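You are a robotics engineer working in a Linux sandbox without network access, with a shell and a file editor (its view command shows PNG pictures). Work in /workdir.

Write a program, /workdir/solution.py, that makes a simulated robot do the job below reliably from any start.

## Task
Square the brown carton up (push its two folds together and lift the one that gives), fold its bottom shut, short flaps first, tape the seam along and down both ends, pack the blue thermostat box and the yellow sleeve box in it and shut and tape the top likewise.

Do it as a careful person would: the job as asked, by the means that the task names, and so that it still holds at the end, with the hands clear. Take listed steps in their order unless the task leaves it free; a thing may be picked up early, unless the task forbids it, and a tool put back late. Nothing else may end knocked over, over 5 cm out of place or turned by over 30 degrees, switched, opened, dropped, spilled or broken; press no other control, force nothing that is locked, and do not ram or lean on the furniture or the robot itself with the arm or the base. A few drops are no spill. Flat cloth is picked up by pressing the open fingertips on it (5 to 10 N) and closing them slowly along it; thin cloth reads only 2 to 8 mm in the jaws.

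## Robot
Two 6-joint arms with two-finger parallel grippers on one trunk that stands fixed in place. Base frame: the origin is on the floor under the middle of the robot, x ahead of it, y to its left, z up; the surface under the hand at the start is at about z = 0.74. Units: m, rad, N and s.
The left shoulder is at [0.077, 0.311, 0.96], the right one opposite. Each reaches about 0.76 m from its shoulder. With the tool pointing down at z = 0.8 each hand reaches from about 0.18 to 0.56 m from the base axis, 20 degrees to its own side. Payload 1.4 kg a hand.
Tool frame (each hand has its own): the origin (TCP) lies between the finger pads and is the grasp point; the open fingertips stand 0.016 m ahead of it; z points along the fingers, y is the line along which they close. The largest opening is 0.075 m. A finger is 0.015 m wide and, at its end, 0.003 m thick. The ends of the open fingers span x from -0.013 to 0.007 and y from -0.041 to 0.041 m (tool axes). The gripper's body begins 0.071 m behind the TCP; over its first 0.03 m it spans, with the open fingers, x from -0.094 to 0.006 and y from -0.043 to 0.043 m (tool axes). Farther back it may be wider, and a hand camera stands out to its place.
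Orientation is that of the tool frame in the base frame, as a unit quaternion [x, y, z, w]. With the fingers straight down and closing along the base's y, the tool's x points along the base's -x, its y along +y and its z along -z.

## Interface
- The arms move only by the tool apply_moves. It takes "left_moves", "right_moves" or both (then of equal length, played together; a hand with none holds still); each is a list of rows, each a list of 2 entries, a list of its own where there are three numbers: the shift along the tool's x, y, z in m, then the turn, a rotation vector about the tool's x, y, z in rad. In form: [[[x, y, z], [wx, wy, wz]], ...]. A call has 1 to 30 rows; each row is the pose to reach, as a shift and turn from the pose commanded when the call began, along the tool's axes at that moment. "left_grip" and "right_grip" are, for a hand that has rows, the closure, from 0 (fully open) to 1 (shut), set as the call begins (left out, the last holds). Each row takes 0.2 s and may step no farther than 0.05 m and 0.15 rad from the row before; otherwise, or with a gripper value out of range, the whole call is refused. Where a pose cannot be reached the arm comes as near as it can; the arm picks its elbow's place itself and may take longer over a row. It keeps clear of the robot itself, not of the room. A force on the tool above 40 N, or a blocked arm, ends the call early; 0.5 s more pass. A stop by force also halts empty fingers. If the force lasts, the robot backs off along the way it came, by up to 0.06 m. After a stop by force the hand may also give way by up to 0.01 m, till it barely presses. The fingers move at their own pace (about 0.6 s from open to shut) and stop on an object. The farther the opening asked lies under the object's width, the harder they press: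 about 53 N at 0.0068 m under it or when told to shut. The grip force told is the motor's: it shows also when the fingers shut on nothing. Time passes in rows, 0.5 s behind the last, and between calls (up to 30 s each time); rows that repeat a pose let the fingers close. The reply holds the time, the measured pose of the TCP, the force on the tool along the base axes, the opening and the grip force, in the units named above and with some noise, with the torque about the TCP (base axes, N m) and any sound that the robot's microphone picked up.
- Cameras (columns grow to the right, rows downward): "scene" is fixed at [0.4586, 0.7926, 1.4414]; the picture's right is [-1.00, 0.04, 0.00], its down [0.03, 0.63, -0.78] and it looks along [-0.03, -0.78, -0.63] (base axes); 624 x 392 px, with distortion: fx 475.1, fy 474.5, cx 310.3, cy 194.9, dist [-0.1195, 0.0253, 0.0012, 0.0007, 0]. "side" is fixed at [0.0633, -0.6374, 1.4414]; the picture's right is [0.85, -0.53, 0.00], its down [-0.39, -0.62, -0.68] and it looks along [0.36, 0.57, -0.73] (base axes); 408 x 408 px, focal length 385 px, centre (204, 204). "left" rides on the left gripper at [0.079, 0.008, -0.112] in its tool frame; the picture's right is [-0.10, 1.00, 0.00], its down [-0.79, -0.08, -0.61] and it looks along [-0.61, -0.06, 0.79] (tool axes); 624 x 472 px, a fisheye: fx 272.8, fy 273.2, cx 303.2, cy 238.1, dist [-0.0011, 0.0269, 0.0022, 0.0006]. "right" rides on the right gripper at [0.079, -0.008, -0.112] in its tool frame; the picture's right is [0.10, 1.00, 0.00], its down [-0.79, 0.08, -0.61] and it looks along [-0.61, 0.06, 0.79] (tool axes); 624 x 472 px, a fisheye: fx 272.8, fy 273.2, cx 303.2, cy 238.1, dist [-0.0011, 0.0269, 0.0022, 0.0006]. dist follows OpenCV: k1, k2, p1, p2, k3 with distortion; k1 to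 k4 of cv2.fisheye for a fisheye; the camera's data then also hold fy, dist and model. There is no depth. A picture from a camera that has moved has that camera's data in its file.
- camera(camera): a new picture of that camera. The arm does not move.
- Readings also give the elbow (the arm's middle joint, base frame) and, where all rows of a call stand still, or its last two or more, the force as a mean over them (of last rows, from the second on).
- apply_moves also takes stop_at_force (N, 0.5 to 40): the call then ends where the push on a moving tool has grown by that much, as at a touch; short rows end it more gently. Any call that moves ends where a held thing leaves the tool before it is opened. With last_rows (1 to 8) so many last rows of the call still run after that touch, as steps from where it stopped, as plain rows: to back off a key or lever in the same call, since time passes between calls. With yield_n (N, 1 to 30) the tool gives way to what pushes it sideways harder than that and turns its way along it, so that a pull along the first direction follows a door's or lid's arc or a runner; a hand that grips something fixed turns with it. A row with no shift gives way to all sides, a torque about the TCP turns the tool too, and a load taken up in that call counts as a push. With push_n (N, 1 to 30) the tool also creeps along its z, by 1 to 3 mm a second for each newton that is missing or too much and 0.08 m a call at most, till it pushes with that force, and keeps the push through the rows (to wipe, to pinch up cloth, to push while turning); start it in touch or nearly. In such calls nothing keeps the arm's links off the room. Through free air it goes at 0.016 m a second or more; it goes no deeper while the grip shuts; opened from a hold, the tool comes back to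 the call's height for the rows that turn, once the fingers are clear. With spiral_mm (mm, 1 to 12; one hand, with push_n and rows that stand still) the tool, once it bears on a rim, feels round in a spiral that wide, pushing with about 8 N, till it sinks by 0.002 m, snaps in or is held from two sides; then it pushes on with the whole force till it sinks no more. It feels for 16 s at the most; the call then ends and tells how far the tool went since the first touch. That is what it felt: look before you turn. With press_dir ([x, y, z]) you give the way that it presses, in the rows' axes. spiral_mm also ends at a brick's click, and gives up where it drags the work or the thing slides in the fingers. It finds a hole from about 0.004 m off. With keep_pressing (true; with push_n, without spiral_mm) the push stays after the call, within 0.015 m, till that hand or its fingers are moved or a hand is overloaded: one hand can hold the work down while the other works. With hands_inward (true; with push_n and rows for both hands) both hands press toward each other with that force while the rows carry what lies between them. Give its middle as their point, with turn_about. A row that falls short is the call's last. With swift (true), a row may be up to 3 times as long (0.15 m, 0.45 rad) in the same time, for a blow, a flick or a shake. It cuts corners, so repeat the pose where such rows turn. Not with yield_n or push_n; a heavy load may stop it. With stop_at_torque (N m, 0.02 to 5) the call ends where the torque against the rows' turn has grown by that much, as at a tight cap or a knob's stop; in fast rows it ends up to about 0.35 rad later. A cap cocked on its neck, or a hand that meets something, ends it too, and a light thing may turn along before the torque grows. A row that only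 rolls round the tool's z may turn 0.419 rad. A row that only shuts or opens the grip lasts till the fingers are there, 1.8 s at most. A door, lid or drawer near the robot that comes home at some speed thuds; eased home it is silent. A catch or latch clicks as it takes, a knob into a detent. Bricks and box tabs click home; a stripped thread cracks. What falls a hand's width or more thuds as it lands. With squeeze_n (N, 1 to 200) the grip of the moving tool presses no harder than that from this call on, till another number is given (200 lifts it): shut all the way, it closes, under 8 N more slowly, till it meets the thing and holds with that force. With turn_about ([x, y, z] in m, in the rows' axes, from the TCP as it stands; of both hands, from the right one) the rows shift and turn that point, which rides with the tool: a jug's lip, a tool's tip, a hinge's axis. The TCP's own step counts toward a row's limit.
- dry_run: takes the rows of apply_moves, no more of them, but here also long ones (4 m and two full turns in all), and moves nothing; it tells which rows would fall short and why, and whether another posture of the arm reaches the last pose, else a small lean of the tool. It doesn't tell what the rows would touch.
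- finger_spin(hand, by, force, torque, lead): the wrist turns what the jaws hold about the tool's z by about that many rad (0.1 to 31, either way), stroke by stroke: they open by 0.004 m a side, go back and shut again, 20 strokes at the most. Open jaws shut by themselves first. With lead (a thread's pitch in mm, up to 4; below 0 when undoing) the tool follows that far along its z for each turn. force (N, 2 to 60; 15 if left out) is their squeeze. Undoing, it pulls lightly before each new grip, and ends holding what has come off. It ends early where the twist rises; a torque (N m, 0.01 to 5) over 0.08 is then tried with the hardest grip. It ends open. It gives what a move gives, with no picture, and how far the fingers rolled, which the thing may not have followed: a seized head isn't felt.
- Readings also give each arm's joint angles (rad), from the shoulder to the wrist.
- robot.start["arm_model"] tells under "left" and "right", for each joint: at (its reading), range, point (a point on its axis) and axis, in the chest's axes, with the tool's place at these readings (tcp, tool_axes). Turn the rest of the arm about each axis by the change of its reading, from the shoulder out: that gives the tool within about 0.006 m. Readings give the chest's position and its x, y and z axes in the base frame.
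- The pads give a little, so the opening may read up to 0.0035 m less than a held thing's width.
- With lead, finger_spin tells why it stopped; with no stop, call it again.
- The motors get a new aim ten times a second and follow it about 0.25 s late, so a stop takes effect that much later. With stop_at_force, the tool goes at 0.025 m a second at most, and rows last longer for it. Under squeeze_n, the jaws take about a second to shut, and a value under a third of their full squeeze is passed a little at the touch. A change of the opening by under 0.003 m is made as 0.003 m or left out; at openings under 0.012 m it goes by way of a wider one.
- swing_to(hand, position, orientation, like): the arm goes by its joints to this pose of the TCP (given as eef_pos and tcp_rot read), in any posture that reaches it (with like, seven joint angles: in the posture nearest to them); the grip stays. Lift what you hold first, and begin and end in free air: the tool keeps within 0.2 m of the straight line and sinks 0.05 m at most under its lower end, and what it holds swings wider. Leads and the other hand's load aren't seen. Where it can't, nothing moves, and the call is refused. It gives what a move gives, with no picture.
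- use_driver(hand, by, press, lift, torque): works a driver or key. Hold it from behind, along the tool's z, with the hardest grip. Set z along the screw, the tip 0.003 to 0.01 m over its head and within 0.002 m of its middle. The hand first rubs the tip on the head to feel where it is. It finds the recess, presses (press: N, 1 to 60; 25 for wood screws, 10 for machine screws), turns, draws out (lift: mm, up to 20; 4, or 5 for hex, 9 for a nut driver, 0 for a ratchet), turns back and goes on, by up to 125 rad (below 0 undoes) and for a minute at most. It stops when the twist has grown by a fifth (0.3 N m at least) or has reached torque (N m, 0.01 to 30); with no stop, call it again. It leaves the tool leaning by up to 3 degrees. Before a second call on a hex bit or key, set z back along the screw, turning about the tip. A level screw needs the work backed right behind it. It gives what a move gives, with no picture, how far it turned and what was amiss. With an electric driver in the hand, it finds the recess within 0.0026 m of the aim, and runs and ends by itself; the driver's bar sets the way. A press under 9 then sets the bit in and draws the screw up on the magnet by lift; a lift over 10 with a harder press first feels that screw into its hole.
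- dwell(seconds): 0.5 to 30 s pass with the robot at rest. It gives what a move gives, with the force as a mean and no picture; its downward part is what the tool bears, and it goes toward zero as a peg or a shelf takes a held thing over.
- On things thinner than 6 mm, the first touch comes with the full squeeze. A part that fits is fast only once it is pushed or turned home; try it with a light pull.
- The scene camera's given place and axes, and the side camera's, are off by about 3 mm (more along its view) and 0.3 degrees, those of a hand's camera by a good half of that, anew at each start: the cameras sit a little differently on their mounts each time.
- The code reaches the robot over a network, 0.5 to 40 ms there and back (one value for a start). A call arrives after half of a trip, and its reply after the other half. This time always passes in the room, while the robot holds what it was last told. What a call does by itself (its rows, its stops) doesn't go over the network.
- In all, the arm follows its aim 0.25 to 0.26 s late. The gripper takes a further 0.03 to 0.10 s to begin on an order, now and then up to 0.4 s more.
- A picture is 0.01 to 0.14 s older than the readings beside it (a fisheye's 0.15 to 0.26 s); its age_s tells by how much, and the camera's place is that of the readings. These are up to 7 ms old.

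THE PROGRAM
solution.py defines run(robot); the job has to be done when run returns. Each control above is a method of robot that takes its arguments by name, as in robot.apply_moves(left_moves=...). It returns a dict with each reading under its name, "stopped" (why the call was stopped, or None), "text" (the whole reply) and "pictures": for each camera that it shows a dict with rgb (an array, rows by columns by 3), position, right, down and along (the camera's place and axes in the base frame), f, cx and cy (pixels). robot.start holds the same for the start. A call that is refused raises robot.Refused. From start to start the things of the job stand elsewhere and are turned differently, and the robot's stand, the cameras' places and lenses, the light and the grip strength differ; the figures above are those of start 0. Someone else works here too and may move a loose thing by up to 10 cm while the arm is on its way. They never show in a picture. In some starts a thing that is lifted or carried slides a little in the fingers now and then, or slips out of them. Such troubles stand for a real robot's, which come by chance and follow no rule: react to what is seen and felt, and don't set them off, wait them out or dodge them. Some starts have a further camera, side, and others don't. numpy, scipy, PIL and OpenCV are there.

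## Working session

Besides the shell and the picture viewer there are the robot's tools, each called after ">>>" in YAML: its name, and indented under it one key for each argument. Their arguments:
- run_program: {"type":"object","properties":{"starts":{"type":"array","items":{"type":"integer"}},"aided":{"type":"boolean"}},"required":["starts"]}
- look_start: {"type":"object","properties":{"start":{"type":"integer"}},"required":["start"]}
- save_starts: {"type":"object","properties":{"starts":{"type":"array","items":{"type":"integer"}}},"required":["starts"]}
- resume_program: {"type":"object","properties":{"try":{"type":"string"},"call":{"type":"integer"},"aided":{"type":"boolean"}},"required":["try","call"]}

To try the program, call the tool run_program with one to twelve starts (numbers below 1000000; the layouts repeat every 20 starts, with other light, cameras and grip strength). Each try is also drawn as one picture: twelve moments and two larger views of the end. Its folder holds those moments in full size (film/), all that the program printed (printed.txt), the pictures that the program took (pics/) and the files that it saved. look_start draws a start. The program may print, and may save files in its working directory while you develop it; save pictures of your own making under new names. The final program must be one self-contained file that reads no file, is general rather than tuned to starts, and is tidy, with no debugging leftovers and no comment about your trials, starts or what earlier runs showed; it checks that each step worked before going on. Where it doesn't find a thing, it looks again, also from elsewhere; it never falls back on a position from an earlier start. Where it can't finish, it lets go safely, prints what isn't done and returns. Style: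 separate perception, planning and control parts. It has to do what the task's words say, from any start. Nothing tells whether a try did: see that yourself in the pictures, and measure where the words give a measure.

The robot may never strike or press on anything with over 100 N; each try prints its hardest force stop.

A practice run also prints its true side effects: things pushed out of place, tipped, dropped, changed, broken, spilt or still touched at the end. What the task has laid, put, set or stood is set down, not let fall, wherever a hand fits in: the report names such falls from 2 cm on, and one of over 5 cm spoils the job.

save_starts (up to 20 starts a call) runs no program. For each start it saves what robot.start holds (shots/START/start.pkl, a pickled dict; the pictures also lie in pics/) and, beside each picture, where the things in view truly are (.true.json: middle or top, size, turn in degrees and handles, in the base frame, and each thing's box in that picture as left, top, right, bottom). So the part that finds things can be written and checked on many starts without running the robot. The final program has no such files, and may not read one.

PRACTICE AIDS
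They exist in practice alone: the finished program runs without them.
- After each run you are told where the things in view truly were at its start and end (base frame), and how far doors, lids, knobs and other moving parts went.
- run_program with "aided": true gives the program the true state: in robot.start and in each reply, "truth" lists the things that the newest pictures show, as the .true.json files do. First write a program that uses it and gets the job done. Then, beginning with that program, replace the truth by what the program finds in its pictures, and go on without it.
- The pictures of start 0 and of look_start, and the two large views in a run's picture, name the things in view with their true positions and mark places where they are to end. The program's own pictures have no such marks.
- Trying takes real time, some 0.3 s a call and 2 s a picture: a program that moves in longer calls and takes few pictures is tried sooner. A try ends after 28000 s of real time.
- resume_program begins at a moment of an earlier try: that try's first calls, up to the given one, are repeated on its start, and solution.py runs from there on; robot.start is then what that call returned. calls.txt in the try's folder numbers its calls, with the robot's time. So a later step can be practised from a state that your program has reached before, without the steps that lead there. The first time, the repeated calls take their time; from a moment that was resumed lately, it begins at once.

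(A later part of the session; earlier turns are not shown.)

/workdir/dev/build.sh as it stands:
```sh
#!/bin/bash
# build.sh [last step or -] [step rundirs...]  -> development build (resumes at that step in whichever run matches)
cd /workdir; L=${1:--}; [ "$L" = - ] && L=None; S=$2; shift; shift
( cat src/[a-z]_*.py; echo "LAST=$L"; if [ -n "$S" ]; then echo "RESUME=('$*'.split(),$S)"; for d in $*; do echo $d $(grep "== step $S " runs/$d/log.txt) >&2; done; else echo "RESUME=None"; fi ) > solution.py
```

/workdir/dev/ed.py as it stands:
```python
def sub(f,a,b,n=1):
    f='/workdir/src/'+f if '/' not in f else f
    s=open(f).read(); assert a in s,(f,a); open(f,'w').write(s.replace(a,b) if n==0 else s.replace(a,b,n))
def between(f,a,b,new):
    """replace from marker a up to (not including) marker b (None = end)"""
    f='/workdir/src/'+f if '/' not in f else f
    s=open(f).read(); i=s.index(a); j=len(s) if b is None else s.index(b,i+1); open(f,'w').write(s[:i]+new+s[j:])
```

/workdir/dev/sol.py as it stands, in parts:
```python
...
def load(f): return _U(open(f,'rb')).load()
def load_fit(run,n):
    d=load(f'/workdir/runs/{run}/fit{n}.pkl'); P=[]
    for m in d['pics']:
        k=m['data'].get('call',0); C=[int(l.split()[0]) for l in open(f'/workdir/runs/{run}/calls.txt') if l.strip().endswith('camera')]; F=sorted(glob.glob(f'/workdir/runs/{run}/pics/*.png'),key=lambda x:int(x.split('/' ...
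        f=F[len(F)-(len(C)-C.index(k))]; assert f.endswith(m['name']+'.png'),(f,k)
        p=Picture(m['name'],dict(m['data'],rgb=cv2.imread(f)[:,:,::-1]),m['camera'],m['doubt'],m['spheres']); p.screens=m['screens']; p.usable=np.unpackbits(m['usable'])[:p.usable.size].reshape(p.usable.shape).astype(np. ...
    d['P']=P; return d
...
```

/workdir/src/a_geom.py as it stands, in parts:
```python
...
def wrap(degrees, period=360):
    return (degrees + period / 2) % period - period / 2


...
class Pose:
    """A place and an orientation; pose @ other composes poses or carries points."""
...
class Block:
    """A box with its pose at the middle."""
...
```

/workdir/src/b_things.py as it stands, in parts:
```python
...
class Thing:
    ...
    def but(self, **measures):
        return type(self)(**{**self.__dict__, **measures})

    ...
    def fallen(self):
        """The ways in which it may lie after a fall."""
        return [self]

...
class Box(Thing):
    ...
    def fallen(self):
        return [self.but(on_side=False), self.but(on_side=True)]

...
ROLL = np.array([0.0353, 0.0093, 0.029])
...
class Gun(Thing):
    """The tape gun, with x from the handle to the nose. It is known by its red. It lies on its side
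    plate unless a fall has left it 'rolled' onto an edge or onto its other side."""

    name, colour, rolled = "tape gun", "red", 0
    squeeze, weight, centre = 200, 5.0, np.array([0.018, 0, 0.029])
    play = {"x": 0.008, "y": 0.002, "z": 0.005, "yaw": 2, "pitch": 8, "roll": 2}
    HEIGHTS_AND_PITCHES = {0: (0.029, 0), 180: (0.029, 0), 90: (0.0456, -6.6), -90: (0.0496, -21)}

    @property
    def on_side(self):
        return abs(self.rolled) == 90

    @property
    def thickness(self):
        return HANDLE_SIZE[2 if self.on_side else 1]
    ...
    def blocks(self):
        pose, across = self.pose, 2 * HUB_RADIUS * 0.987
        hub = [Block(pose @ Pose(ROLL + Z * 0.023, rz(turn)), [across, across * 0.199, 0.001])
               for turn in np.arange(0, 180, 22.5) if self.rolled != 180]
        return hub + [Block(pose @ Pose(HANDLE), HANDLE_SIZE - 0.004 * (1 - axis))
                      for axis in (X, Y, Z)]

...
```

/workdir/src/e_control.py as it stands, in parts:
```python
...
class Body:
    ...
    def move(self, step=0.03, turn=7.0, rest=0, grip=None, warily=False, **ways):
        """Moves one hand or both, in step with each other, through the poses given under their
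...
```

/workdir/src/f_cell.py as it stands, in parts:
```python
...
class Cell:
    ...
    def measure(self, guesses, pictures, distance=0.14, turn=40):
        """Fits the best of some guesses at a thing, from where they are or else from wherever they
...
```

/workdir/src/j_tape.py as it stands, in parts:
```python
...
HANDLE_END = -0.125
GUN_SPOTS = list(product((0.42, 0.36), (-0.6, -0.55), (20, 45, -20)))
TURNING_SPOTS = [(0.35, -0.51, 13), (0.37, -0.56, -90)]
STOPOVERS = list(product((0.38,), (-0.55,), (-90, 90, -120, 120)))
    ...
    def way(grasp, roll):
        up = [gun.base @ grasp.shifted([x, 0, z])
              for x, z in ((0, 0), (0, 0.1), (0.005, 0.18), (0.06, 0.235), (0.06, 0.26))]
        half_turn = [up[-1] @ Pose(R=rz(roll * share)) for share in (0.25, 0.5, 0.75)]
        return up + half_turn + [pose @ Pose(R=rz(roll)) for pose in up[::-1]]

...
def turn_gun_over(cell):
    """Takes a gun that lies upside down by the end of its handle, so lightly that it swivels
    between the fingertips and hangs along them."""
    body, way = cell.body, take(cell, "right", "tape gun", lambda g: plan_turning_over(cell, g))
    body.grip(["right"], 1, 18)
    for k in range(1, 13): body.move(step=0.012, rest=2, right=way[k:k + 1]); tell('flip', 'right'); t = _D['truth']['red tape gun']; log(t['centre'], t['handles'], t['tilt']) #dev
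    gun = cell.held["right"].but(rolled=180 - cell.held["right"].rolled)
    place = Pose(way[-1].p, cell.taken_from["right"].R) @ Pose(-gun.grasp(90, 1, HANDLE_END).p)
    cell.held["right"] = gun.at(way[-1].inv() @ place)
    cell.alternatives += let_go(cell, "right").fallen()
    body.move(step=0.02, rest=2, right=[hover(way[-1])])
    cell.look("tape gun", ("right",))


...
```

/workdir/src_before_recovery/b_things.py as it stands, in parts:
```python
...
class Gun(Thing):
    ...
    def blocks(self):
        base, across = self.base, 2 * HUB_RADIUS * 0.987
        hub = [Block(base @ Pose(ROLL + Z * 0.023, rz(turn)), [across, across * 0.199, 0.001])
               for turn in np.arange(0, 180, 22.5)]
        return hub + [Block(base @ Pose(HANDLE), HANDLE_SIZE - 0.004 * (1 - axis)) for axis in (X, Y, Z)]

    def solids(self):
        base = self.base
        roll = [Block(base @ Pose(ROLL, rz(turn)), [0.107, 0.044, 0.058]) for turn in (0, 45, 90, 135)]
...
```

```bash
cd /workdir && grep -v '^T ' runs/085_start20/log.txt | tail -12 | cut -c1-160; dev/pv 085_start20 90 104 107; cat src/c_see.py
```

```text
[0.334, -0.49, 0.887] [[0.305, -0.512, 0.975]] 69
 [129] t=199 r [ 0.233 -0.529  0.956] e[ 5. -4.  3.] 2.4d F[-1.  0.  2.] w0.022
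[0.324, -0.497, 0.863] [[0.264, -0.526, 0.93]] 45
 [131] t=201 r [ 0.224 -0.53   0.874] e[ 1. -3.  1.] 1.5d F[-0.  0.  1.] w0.022
[0.339, -0.487, 0.822] [[0.26, -0.524, 0.859]] 23
 [133] t=204 r [ 0.224 -0.528  0.774] e[ 1. -2.  2.] 1.1d F[-1.  0.  2.] w0.022
[0.347, -0.482, 0.77] [[0.26, -0.521, 0.772]] 1
 [135] t=206 r [ 0.224 -0.526  0.773] e[1. 1. 1.] 0.3d F[ 0.  0. -1.] w0.075
 [136] t=208 r [ 0.207 -0.529  0.834] e[ 1.  2. -1.] 0.9d F[ 0. -0. -2.] w0.075
# [138] fit10 tape g q=0.97 sc6/7 ri63/64 x=0.344 y=-0.481 yaw=13 sd2.4 err [-3.  1.  0.] yaw 0.4 tilt 0 handle [-2.  1.  0.]
GUN [0.347, -0.482, 0.769] 13.0 0 True believed [0.344, -0.481, 13.392, 0]
== step 6 stand_bottom_up at call 138 t=208 real=241


# ---------------------------------------------------------------------------------------------
# Perception
# ---------------------------------------------------------------------------------------------

def ramp(value, low, high):
    return np.clip((value - low) / (high - low), 0, 1)


def smooth(image, sigma):
    return cv2.GaussianBlur(image, (0, 0), sigma)


def lookup(image, uv):
    """An image's values at pixel positions (..., 2), interpolated; 0 outside of it."""
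    flat = np.asarray(uv, np.float32).reshape(-1, 2)
    count = len(flat)
    flat = np.pad(flat, ((0, -count % 256 + 256), (0, 0))).reshape(-1, 256, 2)
    values = cv2.remap(image, flat, None, cv2.INTER_LINEAR)
    return values.ravel()[:count].reshape(np.shape(uv)[:-1])


def cast(origin, rays, blocks):
    """How far each ray runs to the first block; infinity where it meets none."""
    reach = np.full(rays.shape[:-1], np.inf)
    for block in blocks:
        local = rays @ block.pose.R + 1e-12
        middle = ((block.pose.p - origin) @ block.pose.R) / local
        half = block.half / np.abs(local)
        enter, leave = (middle - half).max(axis=-1), (middle + half).min(axis=-1)
        reach = np.where((enter < leave) & (enter > 0), np.minimum(reach, enter), reach)
    return reach


FINGER_HULL = np.array([
    (x, y, z) for x, thickness, z in ((0.007, 0.003, 0.016), (-0.01, 0.003, 0.016),
                                      (0.007, 0.02, -0.03), (0.007, 0.032, -0.06),
                                      (0.007, 0.032, -0.075), (-0.094, 0.032, -0.055))
    for y in (0, thickness)])
HOUSING_HULL = np.array([(x, y, z) for x in (0.012, -0.094) for y in (-0.05, 0.05)
                         for z in (-0.066, -0.11, -0.2)])


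class Picture:
    """A picture with its lens, the camera's pose and how well that is known (m, degrees).

    'spheres' (centres, radii) and 'screens' (blocks) are what may stand in the way of the view.
    """

    def __init__(self, name, data, camera, doubt, spheres):
        self.name, self.camera, self.doubt = name, camera, doubt
        self.spheres, self.screens = spheres, []
        self.data = data #dev
        self.fisheye = data.get("model") == "fisheye"
        self.focal = np.array([data["f"], data.get("fy") or data["f"]], float)
        self.middle = np.array([data["cx"], data["cy"]], float)
        self.dist = np.zeros(5) if data.get("dist") is None else np.array(data["dist"], float)
        self.rgb = smooth(np.asarray(data["rgb"], np.float32), 0.6)
        rows, columns = np.indices(self.rgb.shape[:2])
        self.usable = np.ones(rows.shape, np.float32)
        if self.fisheye:
            self.usable[np.hypot(columns - self.middle[0], rows - self.middle[1]) > 305] = 0
        self.maps = {}
        self._balance()

    def _balance(self):
        """Colour as warmth (red over blue) and greenness, both nought for the picture's greys."""
        r, g, b = np.log(np.moveaxis(self.rgb, -1, 0) + 4)
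        warm, green = r - b, g - (r + b) / 2
        self.light = self.rgb.max(axis=-1)
        grey = (np.abs(warm) < 0.25) & (np.abs(green) < 0.06) & (np.abs(self.light - 140) < 100)
        if grey.sum() > 2000:
            warm, green = warm - np.median(warm[grey]), green - np.median(green[grey])
        self.warm, self.green = warm, green

    def hide(self, points, border=5):
        """Marks the outline round these points as not to be used."""
        outline = cv2.convexHull(self.project(points).round().astype(np.int32))
        cv2.fillConvexPoly(self.usable, outline, 0)
        cv2.polylines(self.usable, [outline], True, 0, 2 * border)

    def hide_gripper(self, tool, opening):
        self.hide(tool @ HOUSING_HULL)
        for side in (1, -1):
            self.hide(tool @ ((FINGER_HULL + Y * opening / 2) * [1, side, 1]))

    def project(self, points, camera=None):
        camera = camera or self.camera
        x, y, z = np.moveaxis((points - camera.p) @ camera.R, -1, 0)
        k = self.dist
        if self.fisheye:
            radius = np.hypot(x, y) + 1e-12
            angle = np.minimum(np.arctan2(radius, z), 1.6)
            scale = angle * np.polyval([*k[3::-1], 1], angle ** 2) / radius
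            return self.middle + self.focal * np.stack([x * scale, y * scale], axis=-1)
        x, y = x / np.maximum(z, 1e-3), y / np.maximum(z, 1e-3)
        return self.middle + self.focal * self._distort(np.stack([x, y], axis=-1))

    def _distort(self, xy):
        k, (x, y) = self.dist, np.moveaxis(xy, -1, 0)
        r2 = np.minimum(x * x + y * y, 1.2)
        gain = 1 + r2 * (k[0] + r2 * (k[1] + r2 * k[4]))
        return np.stack([x * gain + 2 * k[2] * x * y + k[3] * (r2 + 2 * x * x),
                         y * gain + k[2] * (r2 + 2 * y * y) + 2 * k[3] * x * y], axis=-1)

    def rays(self, uv, camera=None):
        seen = (np.asarray(uv, float) - self.middle) / self.focal
        if self.fisheye:
            angle = radius = np.linalg.norm(seen, axis=-1, keepdims=True) + 1e-12
            for _ in range(6):
                angle = radius / np.polyval([*self.dist[3::-1], 1], angle ** 2)
            local = np.concatenate([seen / radius * np.sin(angle), np.cos(angle)], axis=-1)
        else:
            xy = seen
            for _ in range(8):
                xy = xy + seen - self._distort(xy)
            local = unit(np.concatenate([xy, np.ones_like(xy[..., :1])], axis=-1))
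        return local @ (camera or self.camera).R.T

    def clear_view(self, points, camera=None):
        """Whether these points are in the picture with nothing before them."""
        camera = camera or self.camera
        distance = np.linalg.norm(points - camera.p, axis=-1)
        rays = unit(points - camera.p)
        clear = lookup(self.usable, self.project(points, camera)) > 0.99
        clear &= cast(camera.p, rays, [SHELF, MAST] + self.screens) > distance
        centres, radii = self.spheres[0] - camera.p, self.spheres[1] + 0.008
        along = rays @ centres.T
        hit = ((centres ** 2).sum(axis=-1) - along ** 2 < radii ** 2) & (along > 0)
        return clear & ~(hit & (along < distance[..., None] + radii)).any(axis=-1)

    def on_level(self, uv, height):
        """Where the rays through these pixels meet a level plane, 2 m away at the most."""
        rays = self.rays(uv)
        drop = np.maximum(self.camera.p[2] - height, 0.05)
        return self.camera.p + rays * np.minimum(drop / np.maximum(-rays[..., 2], 1e-3), 2)[..., None]

    def evidence(self, colour):
        """For each pixel 1 if it has the colour, -1 if not, 0 if it shows something known."""
        rows, columns = np.indices(self.usable.shape)[:, 2::4, 2::4]
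        clear = self.clear_view(self.on_level(np.stack([columns, rows], axis=-1), TABLE))
        return (2 * self.map(colour) - 1) * cv2.resize(np.float32(clear), self.usable.shape[::-1])

    def map(self, colour):
        """For each pixel, how much it looks like this colour, from 0 to 1."""
        if colour not in self.maps:
            self.maps[colour] = COLOURS[colour](self).astype(np.float32)
        return self.maps[colour]


def card_colour(p):
    return ramp(p.warm, 0.17, 0.37) * ramp(np.abs(p.green - 0.045), 0.2, 0.12)


def red_colour(p):
    return ramp(-p.green, 0.1, 0.26) * ramp(p.warm, 0.15, 0.3)


def filled(colour):
    """A colour map with the white labels inside its patches filled in."""
    mask = cv2.dilate((colour > 0.5).astype(np.uint8), np.ones((3, 3)))
    hulls = np.zeros_like(mask)
    for contour in cv2.findContours(mask, cv2.RETR_EXTERNAL, cv2.CHAIN_APPROX_SIMPLE)[0]:
        cv2.fillConvexPoly(hulls, cv2.convexHull(contour), 1)
    return np.maximum(colour, cv2.erode(hulls, np.ones((3, 3))))


def blue_colour(p):
    return filled(ramp(-p.warm, 0.18, 0.45) * ramp(np.abs(p.green), 0.25, 0.15) * (p.light > 30))


def yellow_colour(p):
    return filled(ramp(p.warm, 0.18, 0.45) * ramp(p.green / np.maximum(p.warm, 0.3), 0.2, 0.27))


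COLOURS = {"card": card_colour, "red": red_colour, "blue": blue_colour, "yellow": yellow_colour}
EDGE_SPACING = 7.0


def outline(picture, camera, blocks):
    """Samples of the blocks' common outline: block numbers, points in the blocks' own frames,
    and the directions, square to the line of sight, that lead out of the outline."""
    numbers, spots, outward = [], [], []
    for number, block in enumerate(blocks):
        eye = block.pose.inv() @ camera.p
        for axis in range(3):
            i, j = (axis + 1) % 3, (axis + 2) % 3
            for a, b in ((1, 1), (1, -1), (-1, 1), (-1, -1)):
                if (a * eye[i] > block.half[i]) == (b * eye[j] > block.half[j]):
                    continue
                middle, along = np.zeros(3), np.eye(3)[axis]
                middle[[i, j]] = a * block.half[i], b * block.half[j]
                ends = unit([middle - eye + along * block.half[axis] * s for s in (1, -1)])
                count = int(np.linalg.norm(ends[0] - ends[1]) * picture.focal[0] / EDGE_SPACING)
                normal = unit(np.cross(along, middle - eye))
                normal = block.pose.R @ normal * np.sign(normal @ middle)
                for share in (np.arange(count) + 0.5) / max(count, 1):
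                    numbers.append(number)
                    spots.append(middle + along * block.half[axis] * (2 * share - 1))
                    outward.append(normal)
    numbers, spots = np.array(numbers, int), np.reshape(spots, (-1, 3))
    outward = np.reshape(outward, (-1, 3))
    points = place_spots(blocks, numbers, spots)
    keep = picture.clear_view(points, camera)
    for pixels in (0.2, 3.0):
        beside = unit(points - camera.p) + outward * pixels / picture.focal[0]
        keep &= np.isinf(cast(camera.p, beside, blocks))
    return numbers[keep], spots[keep], outward[keep]


def place_spots(blocks, numbers, spots):
    origins = np.array([block.pose.p for block in blocks])[numbers]
    rotations = np.array([block.pose.R for block in blocks])[numbers]
    return origins + np.einsum("nij,nj->ni", rotations, spots)


def find_edges(picture, camera, colour, points, outward, reach):
    """Looks along the outward directions for where the colour ends. Returns the normals, in the
    camera's frame, of the planes of sight through the edges, and which of them were found."""
    depth = 4
    steps = np.arange(-reach - depth, reach + depth + 1) / picture.focal[0]
    sight = unit(points - camera.p)
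    uv = picture.project(camera.p + sight[:, None] + outward[:, None] * steps[:, None], camera)
    profile, usable = lookup(picture.map(colour), uv), lookup(picture.usable, uv) > 0.99
    windows = np.lib.stride_tricks.sliding_window_view(profile, 2 * depth + 1, axis=1)
    whole = np.lib.stride_tricks.sliding_window_view(usable, 2 * depth + 1, axis=1).all(axis=-1)
    drop = (windows[..., :depth].mean(axis=-1) - windows[..., depth + 1:].mean(axis=-1)) * whole
    offsets = np.arange(-reach, reach + 1)
    best = np.argmax(drop - 0.25 * np.abs(offsets) / reach, axis=1)
    rows = np.arange(len(best))
    window = windows[rows, best]
    inner, outer = window[:, :2].mean(axis=1), window[:, -2:].mean(axis=1)
    share = np.clip((window - outer[:, None]) / np.maximum(inner - outer, 0.2)[:, None], 0, 1)
    angle = (offsets[best] + share.sum(axis=1) - depth - 0.5) / picture.focal[0]
    return unit(outward - sight * angle[:, None]) @ camera.R, drop[rows, best] > 0.5


class Fit:
    """Fits a thing's outline to pictures. 'doubts' names the measures that may change, and by how
    much; each camera may shift within its own doubt.

    Afterward: thing, cameras, errors (of the measures), for each picture the edge samples that are
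    'seen' and that 'match' an edge of the thing's colour, and the 'quality', their ratio over all.
    """

    EDGE_NOISE = 2.5
    further_doubts = ()

    def __init__(self, thing, doubts, pictures, reaches=(16, 10, 6, 4)):
        self.guess, self.names, self.pictures = thing, list(doubts), pictures
        self.scale = np.concatenate([list(doubts.values()), self.further_doubts]
                                    + [np.repeat(p.doubt, 3) for p in pictures])
        state = np.zeros(len(self.scale))
        for reach in reaches:
            edges = self._measure(state, reach)
            state = self._solve(state, edges, reach)
        self.thing, self.cameras = self._thing(state), self._cameras(state)
        errors = np.sqrt(np.diag(np.linalg.inv(self.information))) * self.scale
        self.errors = dict(zip(self.names, errors))
        misses = self._misses(self.thing.blocks(), self.cameras, edges)
        self.match = np.array([(np.abs(miss) < 2.5).sum() for miss in misses])
        self.quality = self.match.sum() / max(self.seen.sum(), 1)

    def _thing(self, state):
        return self.guess.but(**{name: getattr(self.guess, name) + change
                                 for name, change in zip(self.names, state * self.scale)})

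    def _mounted_cameras(self, further):
        return [picture.camera for picture in self.pictures]

    def _cameras(self, state):
        further, shifts = np.split((state * self.scale)[len(self.names):],
                                   [len(self.further_doubts)])
        return [nudged(camera, shift)
                for camera, shift in zip(self._mounted_cameras(further), shifts.reshape(-1, 6))]

    def _measure(self, state, reach):
        blocks, edges, seen = self._thing(state).blocks(), [], []
        for picture, camera in zip(self.pictures, self._cameras(state)):
            numbers, spots, outward = outline(picture, camera, blocks)
            points = place_spots(blocks, numbers, spots)
            planes, found = find_edges(picture, camera, self.guess.colour, points, outward, reach)
            edges.append((numbers[found], spots[found], planes[found]))
            seen.append(len(found))
        self.seen = np.array(seen)
        return edges

    def _misses(self, blocks, cameras, edges):
        """For each picture, how many pixels each sample lies off its edge."""
        return [(unit(place_spots(blocks, numbers, spots) - camera.p) @ camera.R * planes).sum(axis=1)
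                * picture.focal[0]
                for picture, camera, (numbers, spots, planes) in zip(self.pictures, cameras, edges)]

    def _solve(self, state, edges, reach):
        blocks, cameras = self._thing(state).blocks(), self._cameras(state)
        misses, slopes = np.concatenate(self._misses(blocks, cameras, edges)), []
        for k, varied in enumerate(state + np.eye(len(state)) * 0.01):
            scene = (self._thing(varied).blocks(), cameras) if k < len(self.names) else (
                blocks, self._cameras(varied))
            slopes.append((np.concatenate(self._misses(*scene, edges)) - misses) / 0.01)
        slopes, change = np.array(slopes), np.zeros(len(state))
        for width in np.geomspace(2 * reach, max(reach / 3, 1.5), 8):
            weights = 1 / (1 + ((misses + change @ slopes) / width) ** 2) ** 2
            weighted = slopes * weights / self.EDGE_NOISE ** 2
            self.information = weighted @ slopes.T + np.eye(len(state))
            change = -np.linalg.solve(self.information, weighted @ misses + state)
        return state + change


class Calibration(Fit):
    """A fit that also finds one arm's errors, from its camera's pictures in several postures.
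    Afterward 'arm' is the arm as it truly stands."""

    further_doubts = ARM_DOUBTS

    def __init__(self, hand, thing, doubts, pictures):
        self.hand = hand
        super().__init__(thing, doubts, pictures, (44, 30, 18, 10, 6, 4))

    def _mounted_cameras(self, further):
        self.arm = Arm(self.hand, further)
        return [self.arm.camera(p.joints, p.mount) if p.name == self.hand else p.camera
                for p in self.pictures]


def search(thing, pictures, distance=np.inf, turn=180.0):
    """Finds where on the table, within a distance and a turn of its present place, the thing best
    covers pixels of its colour. Returns it and the share of its probes that agree, per picture."""
    points, signs = thing.probes()
    maps = [picture.evidence(thing.colour) for picture in pictures]
    rng = np.random.default_rng(0)

    def offsets(yaws):
        return points @ np.swapaxes(rz(yaws), -1, -2) + Z * (TABLE + thing.z)

    def allowed(places):
        x, y, yaw = places.T
        return places[(np.hypot(x - thing.x, y - thing.y) <= distance) & (np.abs(x - 0.52) < 0.36)
                      & (np.abs(y + 0.2) < 0.62) & (np.abs(wrap(yaw - thing.yaw)) <= turn)]

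    def agreement(places):
        world = offsets(places[:, 2]) + (places * [1, 1, 0])[:, None]
        return np.array([(lookup(evidence, picture.project(world)) * signs).mean(axis=1)
                         for picture, evidence in zip(pictures, maps)])

    places = [np.array([[thing.x, thing.y, thing.yaw]])]
    for picture, evidence in zip(pictures, maps):
        pixels = np.argwhere(evidence > 0.3)[:, ::-1]
        if len(pixels):
            yaws = thing.yaw + rng.uniform(-turn, turn, 8000)
            probes = offsets(yaws)[np.arange(len(yaws)), rng.choice(np.flatnonzero(signs > 0), 8000)]
            spots = picture.on_level(rng.choice(pixels, len(yaws)), probes[:, 2]) - probes
            places.append(allowed(np.column_stack([spots[:, :2], yaws]))[:700])
    places = np.vstack(places)
    for spread in (1, 0.6, 0.3, 0.15):
        best = places[np.argsort(-agreement(places).sum(axis=0))[:int(60 * spread)]]
        scatter = rng.normal(size=(500, 3)) * spread * [0.015, 0.015, 8]
        places = np.vstack([best, allowed(rng.choice(best, 500) + scatter)])
    scores = agreement(places)
    best = np.argmax(scores.sum(axis=0))
    return thing.but(**dict(zip(("x", "y", "yaw"), places[best]))), scores[:, best]


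def tape_contrast(carton, pictures):
    """How much more orange than the card beside it the tape's track looks, at stations up one end,
    along the seam and down the other end. It is minus infinity where no picture shows a station."""
    ends = [[((0, side * (LENGTH / 2 + CARD), -depth), side * Y) for depth in (0.04, 0.027, 0.014)]
            for side in (-1, 1)]
    seam = [((0, y, CARD / 2), Z) for y in np.linspace(-0.095, 0.095, 11)]
    stations, normals = np.swapaxes(ends[0] + seam + ends[1][::-1], 0, 1)
    rim, best = carton.rim, -np.inf
    for picture, side in product(pictures, (1, -1)):
        tape, card = (rim @ (stations + side * across * X) for across in (0.01, 0.045))
        facing = (unit(picture.camera.p - tape) @ rim.R * normals).sum(axis=1) > 0.25
        seen = facing & picture.clear_view(tape) & picture.clear_view(card)
        warmth = lookup(smooth(picture.warm, 1.2), picture.project(np.array([tape, card])))
        best = np.maximum(best, np.where(seen, warmth[0] - warmth[1], -np.inf))
    return best
```

View /workdir/v/a.png

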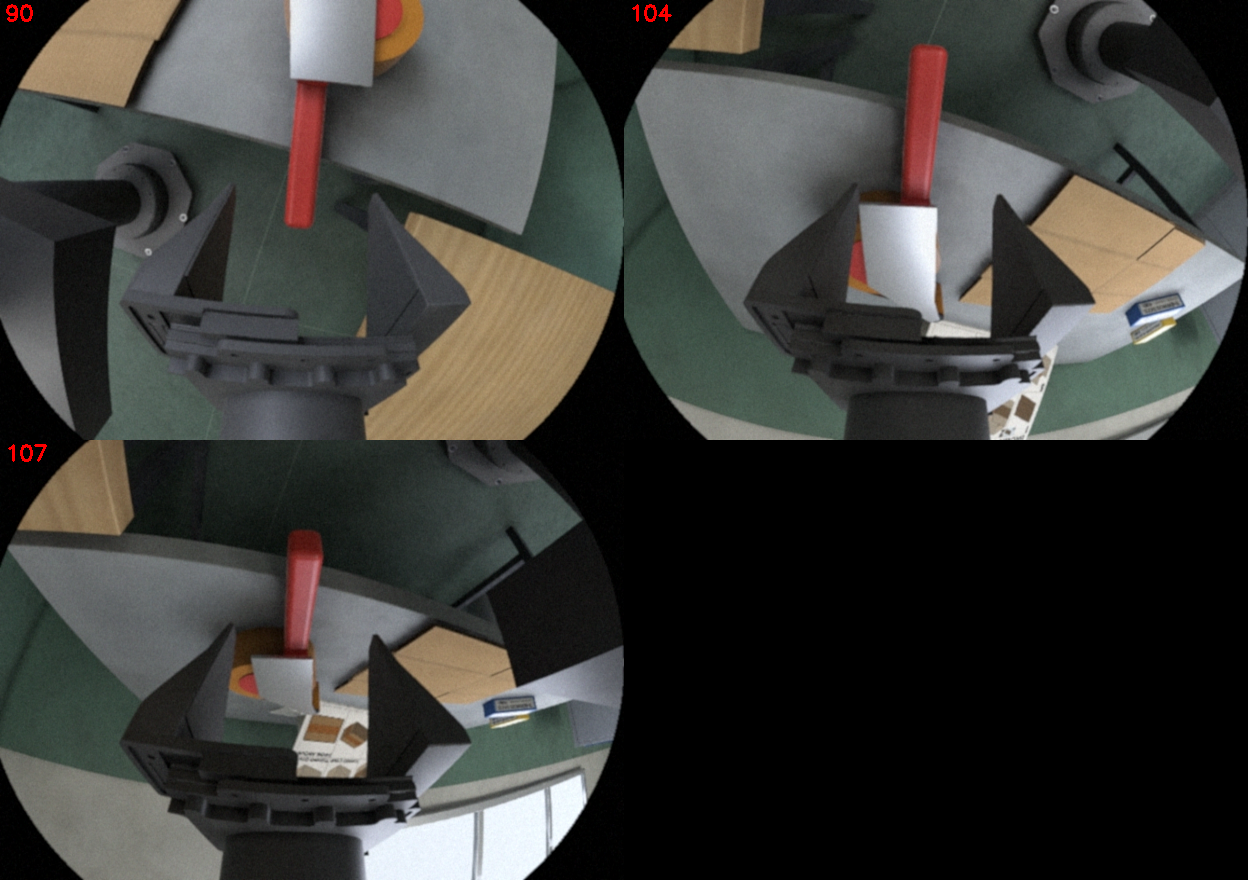

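```bash
cd /workdir && python3 - <<'E'
exec(open('dev/ed.py').read())
sub('j_tape.py','TURNING_SPOTS = [(0.35, -0.51, 13), (0.37, -0.56, -90)]','TURNING_SPOTS = [(0.385, -0.5, 14), (0.39, -0.56, -90)]')
sub('j_tape.py','GUN_SPOTS = list(product((0.42, 0.36)','GUN_SPOTS = list(product((0.42, 0.38)')
between('j_tape.py','    for k in range(1, 13): body.move','    gun = cell.held["right"].but(rolled','    body.move(step=0.012, rest=2, right=way[1:])\n')
sub('b_things.py','{0: (0.029, 0), 180: (0.029, 0), 90: (0.0456, -6.6), -90: (0.0496, -21)}','{0: (0.029, 0), 180: (0.027, -5), 90: (0.046, -7), -90: (0.05, -21)}')
sub('b_things.py','''               for turn in np.arange(0, 180, 22.5) if self.rolled != 180]
''','''               for turn in np.arange(0, 180, 22.5)]
        if self.rolled == 180:
            hub = [Block(pose @ Pose(ROLL + [0, 0.012 + width / 2, -0.023]), [length, width, 0.001])
                   for length, width in ((0.064, 0.008), (0.05, 0.016), (0.028, 0.023))]
''')
E
dev/build.sh - ; cat dev/sol.py | head -50; dev/sp <<'E'
for n in (5,6,8,9,10,4):
    d=load_fit('/workdir/runs/085_start20/fit%d.pkl'%n)
    pics=d['pictures'] if isinstance(d,dict) and 'pictures' in d else d
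    print(type(d), d.keys() if isinstance(d,dict) else len(d)); break
E
```

```text
# loads the built solution for offline use:  exec(open('/workdir/dev/sol.py').read())
import os,pickle,glob,json,time
os.makedirs('/tmp/w',exist_ok=True); os.chdir('/tmp/w')
exec(compile(open('/workdir/solution.py').read(),'/workdir/solution.py','exec'))
_s=open('/workdir/dev/lib.py').read(); exec(_s[_s.index('def rq('):])
def log(*a): print(*a)
def load(f): return _U(open(f,'rb')).load()
def load_fit(run,n):
    d=load(f'/workdir/runs/{run}/fit{n}.pkl'); P=[]
    for m in d['pics']:
        k=m['data'].get('call',0); C=[int(l.split()[0]) for l in open(f'/workdir/runs/{run}/calls.txt') if l.strip().endswith('camera')]; F=sorted(glob.glob(f'/workdir/runs/{run}/pics/*.png'),key=lambda x:int(x.split('/')[-1].split('_')[0]))
        f=F[len(F)-(len(C)-C.index(k))]; assert f.endswith(m['name']+'.png'),(f,k)
        p=Picture(m['name'],dict(m['data'],rgb=cv2.imread(f)[:,:,::-1]),m['camera'],m['doubt'],m['spheres']); p.screens=m['screens']; p.usable=np.unpackbits(m['usable'])[:p.usable.size].reshape(p.usable.shape).astype(np.float32); P.append(p)
    d['P']=P; return d
def show_fits(items,cols=3,scale=.8,only=None):
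    ims=[]
    for run,n in items:
        d=load_fit(run,n)
        ims+=[label(draw(p,d['thing'].blocks(),c,scale,mask=False),f"{run[:3]}/{run.split('start')[1]} fit{n} {p.name}") for p,c in zip(d['P'],d['cameras']) if not only or p.name in only]
    sheet(ims,cols)

def why(rooms, ways):
    B=[]
    for h,way in ways.items():
        r=rooms[h]; q=np.array([r.arm.joints(p) for p in way]); M=np.minimum(q-JOINT_LOW,JOINT_HIGH-q); i,j=np.unravel_index(M.argmin(),M.shape)
        C,R=r.arm.spheres(q,r.tool_spheres); B.append((C,R)); o=f'{h}: margin {M.min():.2f} (pose {i} joint {j})'
        G={'shelf':SHELF.distance(C)-R,'table':C[...,2]-TABLE+.025-R}
        Ci,Ri=r.true_and_reckoned(q)[1]; G['mastI']=MAST_ZONE.distance(Ci)-Ri; G['shelfI']=SHELF.distance(Ci)-Ri
        if r.blocks: G['blocks']=np.min([b.distance(C) for b in r.blocks],axis=0)-R
        for n,g in G.items(): i,j=np.unravel_index(g.argmin(),g.shape); o+=f' {n} {g.min():.3f} (p{i} s{j})'
        print(o)
    if len(B)==2:
        (a,ra),(b,rb)=B; d=np.linalg.norm(a[:,:,None]-b[:,None],axis=-1)-ra[:,None]-rb; print('arms %.3f'%d.min(),np.unravel_index(d.argmin(),d.shape))

def tape_why(cell,carton):
    held = Gun(origin=Pose()).at(WORKING_GRASP.inv())
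    rooms = {"left": cell.room("left", ["carton"], 0.0, alone=True), "right": cell.room("right", ["carton"], 0.022, held, alone=True)}
    first = roller_way(carton, held, [WAITING, ONTO_FIRST_END[0], FIRST_HALF[-2]])
    last = roller_way(carton, held, [*SECOND_HALF[:2], SECOND_HALF[4], SECOND_HALF[-1], *CUTTING, *LEAVING])
    left = [holding(carton, 0.075)] + [holding(carton, 0)] * 2 + [keeping(carton, 0)] * len(last)
    why(rooms, {"left": left, "right": first + last})
    q={h:np.array([rooms[h].arm.joints(p) for p in w]) for h,w in {"left": left, "right": first + last}.items()}
    print('  between',rooms['left'].gap_to(q['left'],rooms['right'],q['right']))
def pic(run,k):
    C=[int(l.split()[0]) for l in open(f'/workdir/runs/{run}/calls.txt') if l.strip().endswith('camera')]; F=sorted(glob.glob(f'/workdir/runs/{run}/pics/*.png'),key=lambda x:int(x.split('/')[-1].split('_')[0]))
    return F[len(F)-(len(C)-C.index(k))]Traceback (most recent call last):
  File "/tmp/s2.py", line 3, in <module>
    d=load_fit('/workdir/runs/085_start20/fit%d.pkl'%n)
TypeError: load_fit() missing 1 required positional argument: 'n'
```

```bash
cd /workdir && dev/sp <<'E'
cell=load('/workdir/runs/085_start20/step5.pkl')[0]
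log_fit=lambda f: print('   q %.2f'%f.quality,f.match,f.seen,end=' ')
rng=np.random.default_rng(1)
for ns in ((5,),(6,),(5,6),(8,),(9,),(8,9),(10,),(4,)):
    D=[load_fit('085_start20',n) for n in ns]; P=sum((d['P'] for d in D),[]); t=D[0]['thing']
    print(ns,'true',t.rolled,np.round([t.x,t.y,t.yaw],3))
    for k in range(2):
        g=t.but(x=t.x+rng.normal()*.06,y=t.y+rng.normal()*.06,yaw=rng.uniform(-180,180))
        f=cell.measure(g.fallen(),P,0.2,180)
        print(f and (f.rolled,np.round([f.x,f.y,wrap(f.yaw)],3)))
E
```

```text
(5,) true 180 [ 0.35  -0.545 12.939]
   q 0.88 [12 61] [12 71] (180, array([ 0.349, -0.547, 12.348]))
   q 0.87 [12 60] [12 71] (180, array([ 0.348, -0.547, 12.303]))
(6,) true 180 [ 0.35  -0.544 13.666]
   q 0.90 [ 0 64] [ 0 71] (180, array([ 0.349, -0.545, 12.794]))
   q 0.90 [ 0 64] [ 0 71] (180, array([ 0.349, -0.545, 12.809]))
(5, 6) true 180 [ 0.35  -0.545 12.939]
   q 0.90 [11 63  0 63] [11 71  0 71] (180, array([ 0.349, -0.546, 12.68 ]))
   q 0.90 [11 63  0 63] [11 71  0 71] (180, array([ 0.349, -0.546, 12.678]))
(8,) true 180 [ 0.354 -0.513 13.64 ]
   q 0.80 [ 2 55] [ 3 68] (180, array([ 0.353, -0.514, 13.206]))
   q 0.80 [ 2 55] [ 3 68] (180, array([ 0.353, -0.514, 13.207]))
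(9,) true 180 [ 0.347 -0.513 14.061]
   q 1.00 [ 9 51] [ 9 51] (180, array([ 0.353, -0.513, 13.297]))
   q 1.00 [ 9 51] [ 9 51] (180, array([ 0.353, -0.513, 13.299]))
(8, 9) true 180 [ 0.354 -0.513 13.64 ]
   q 0.89 [ 2 55  9 51] [ 3 68  9 51] (180, array([ 0.353, -0.513, 13.288]))
   q 0.89 [ 2 55  9 51] [ 3 68  9 51] (180, array([ 0.353, -0.513, 13.285]))
(10,) true 0 [ 0.344 -0.481 13.392]
   q 1.00 [ 6 61] [ 6 61] (0, array([ 0.345, -0.482, 13.13 ]))
   q 0.97 [ 6 63] [ 7 64] (0, array([ 0.344, -0.481, 13.385]))
(4,) true 0 [ 0.35  -0.509 13.545]
   q 1.00 [ 0 50] [ 0 50] (0, array([ 0.35 , -0.509, 13.546]))
   q 1.00 [ 0 50] [ 0 50] (0, array([ 0.35 , -0.509, 13.55 ]))
```

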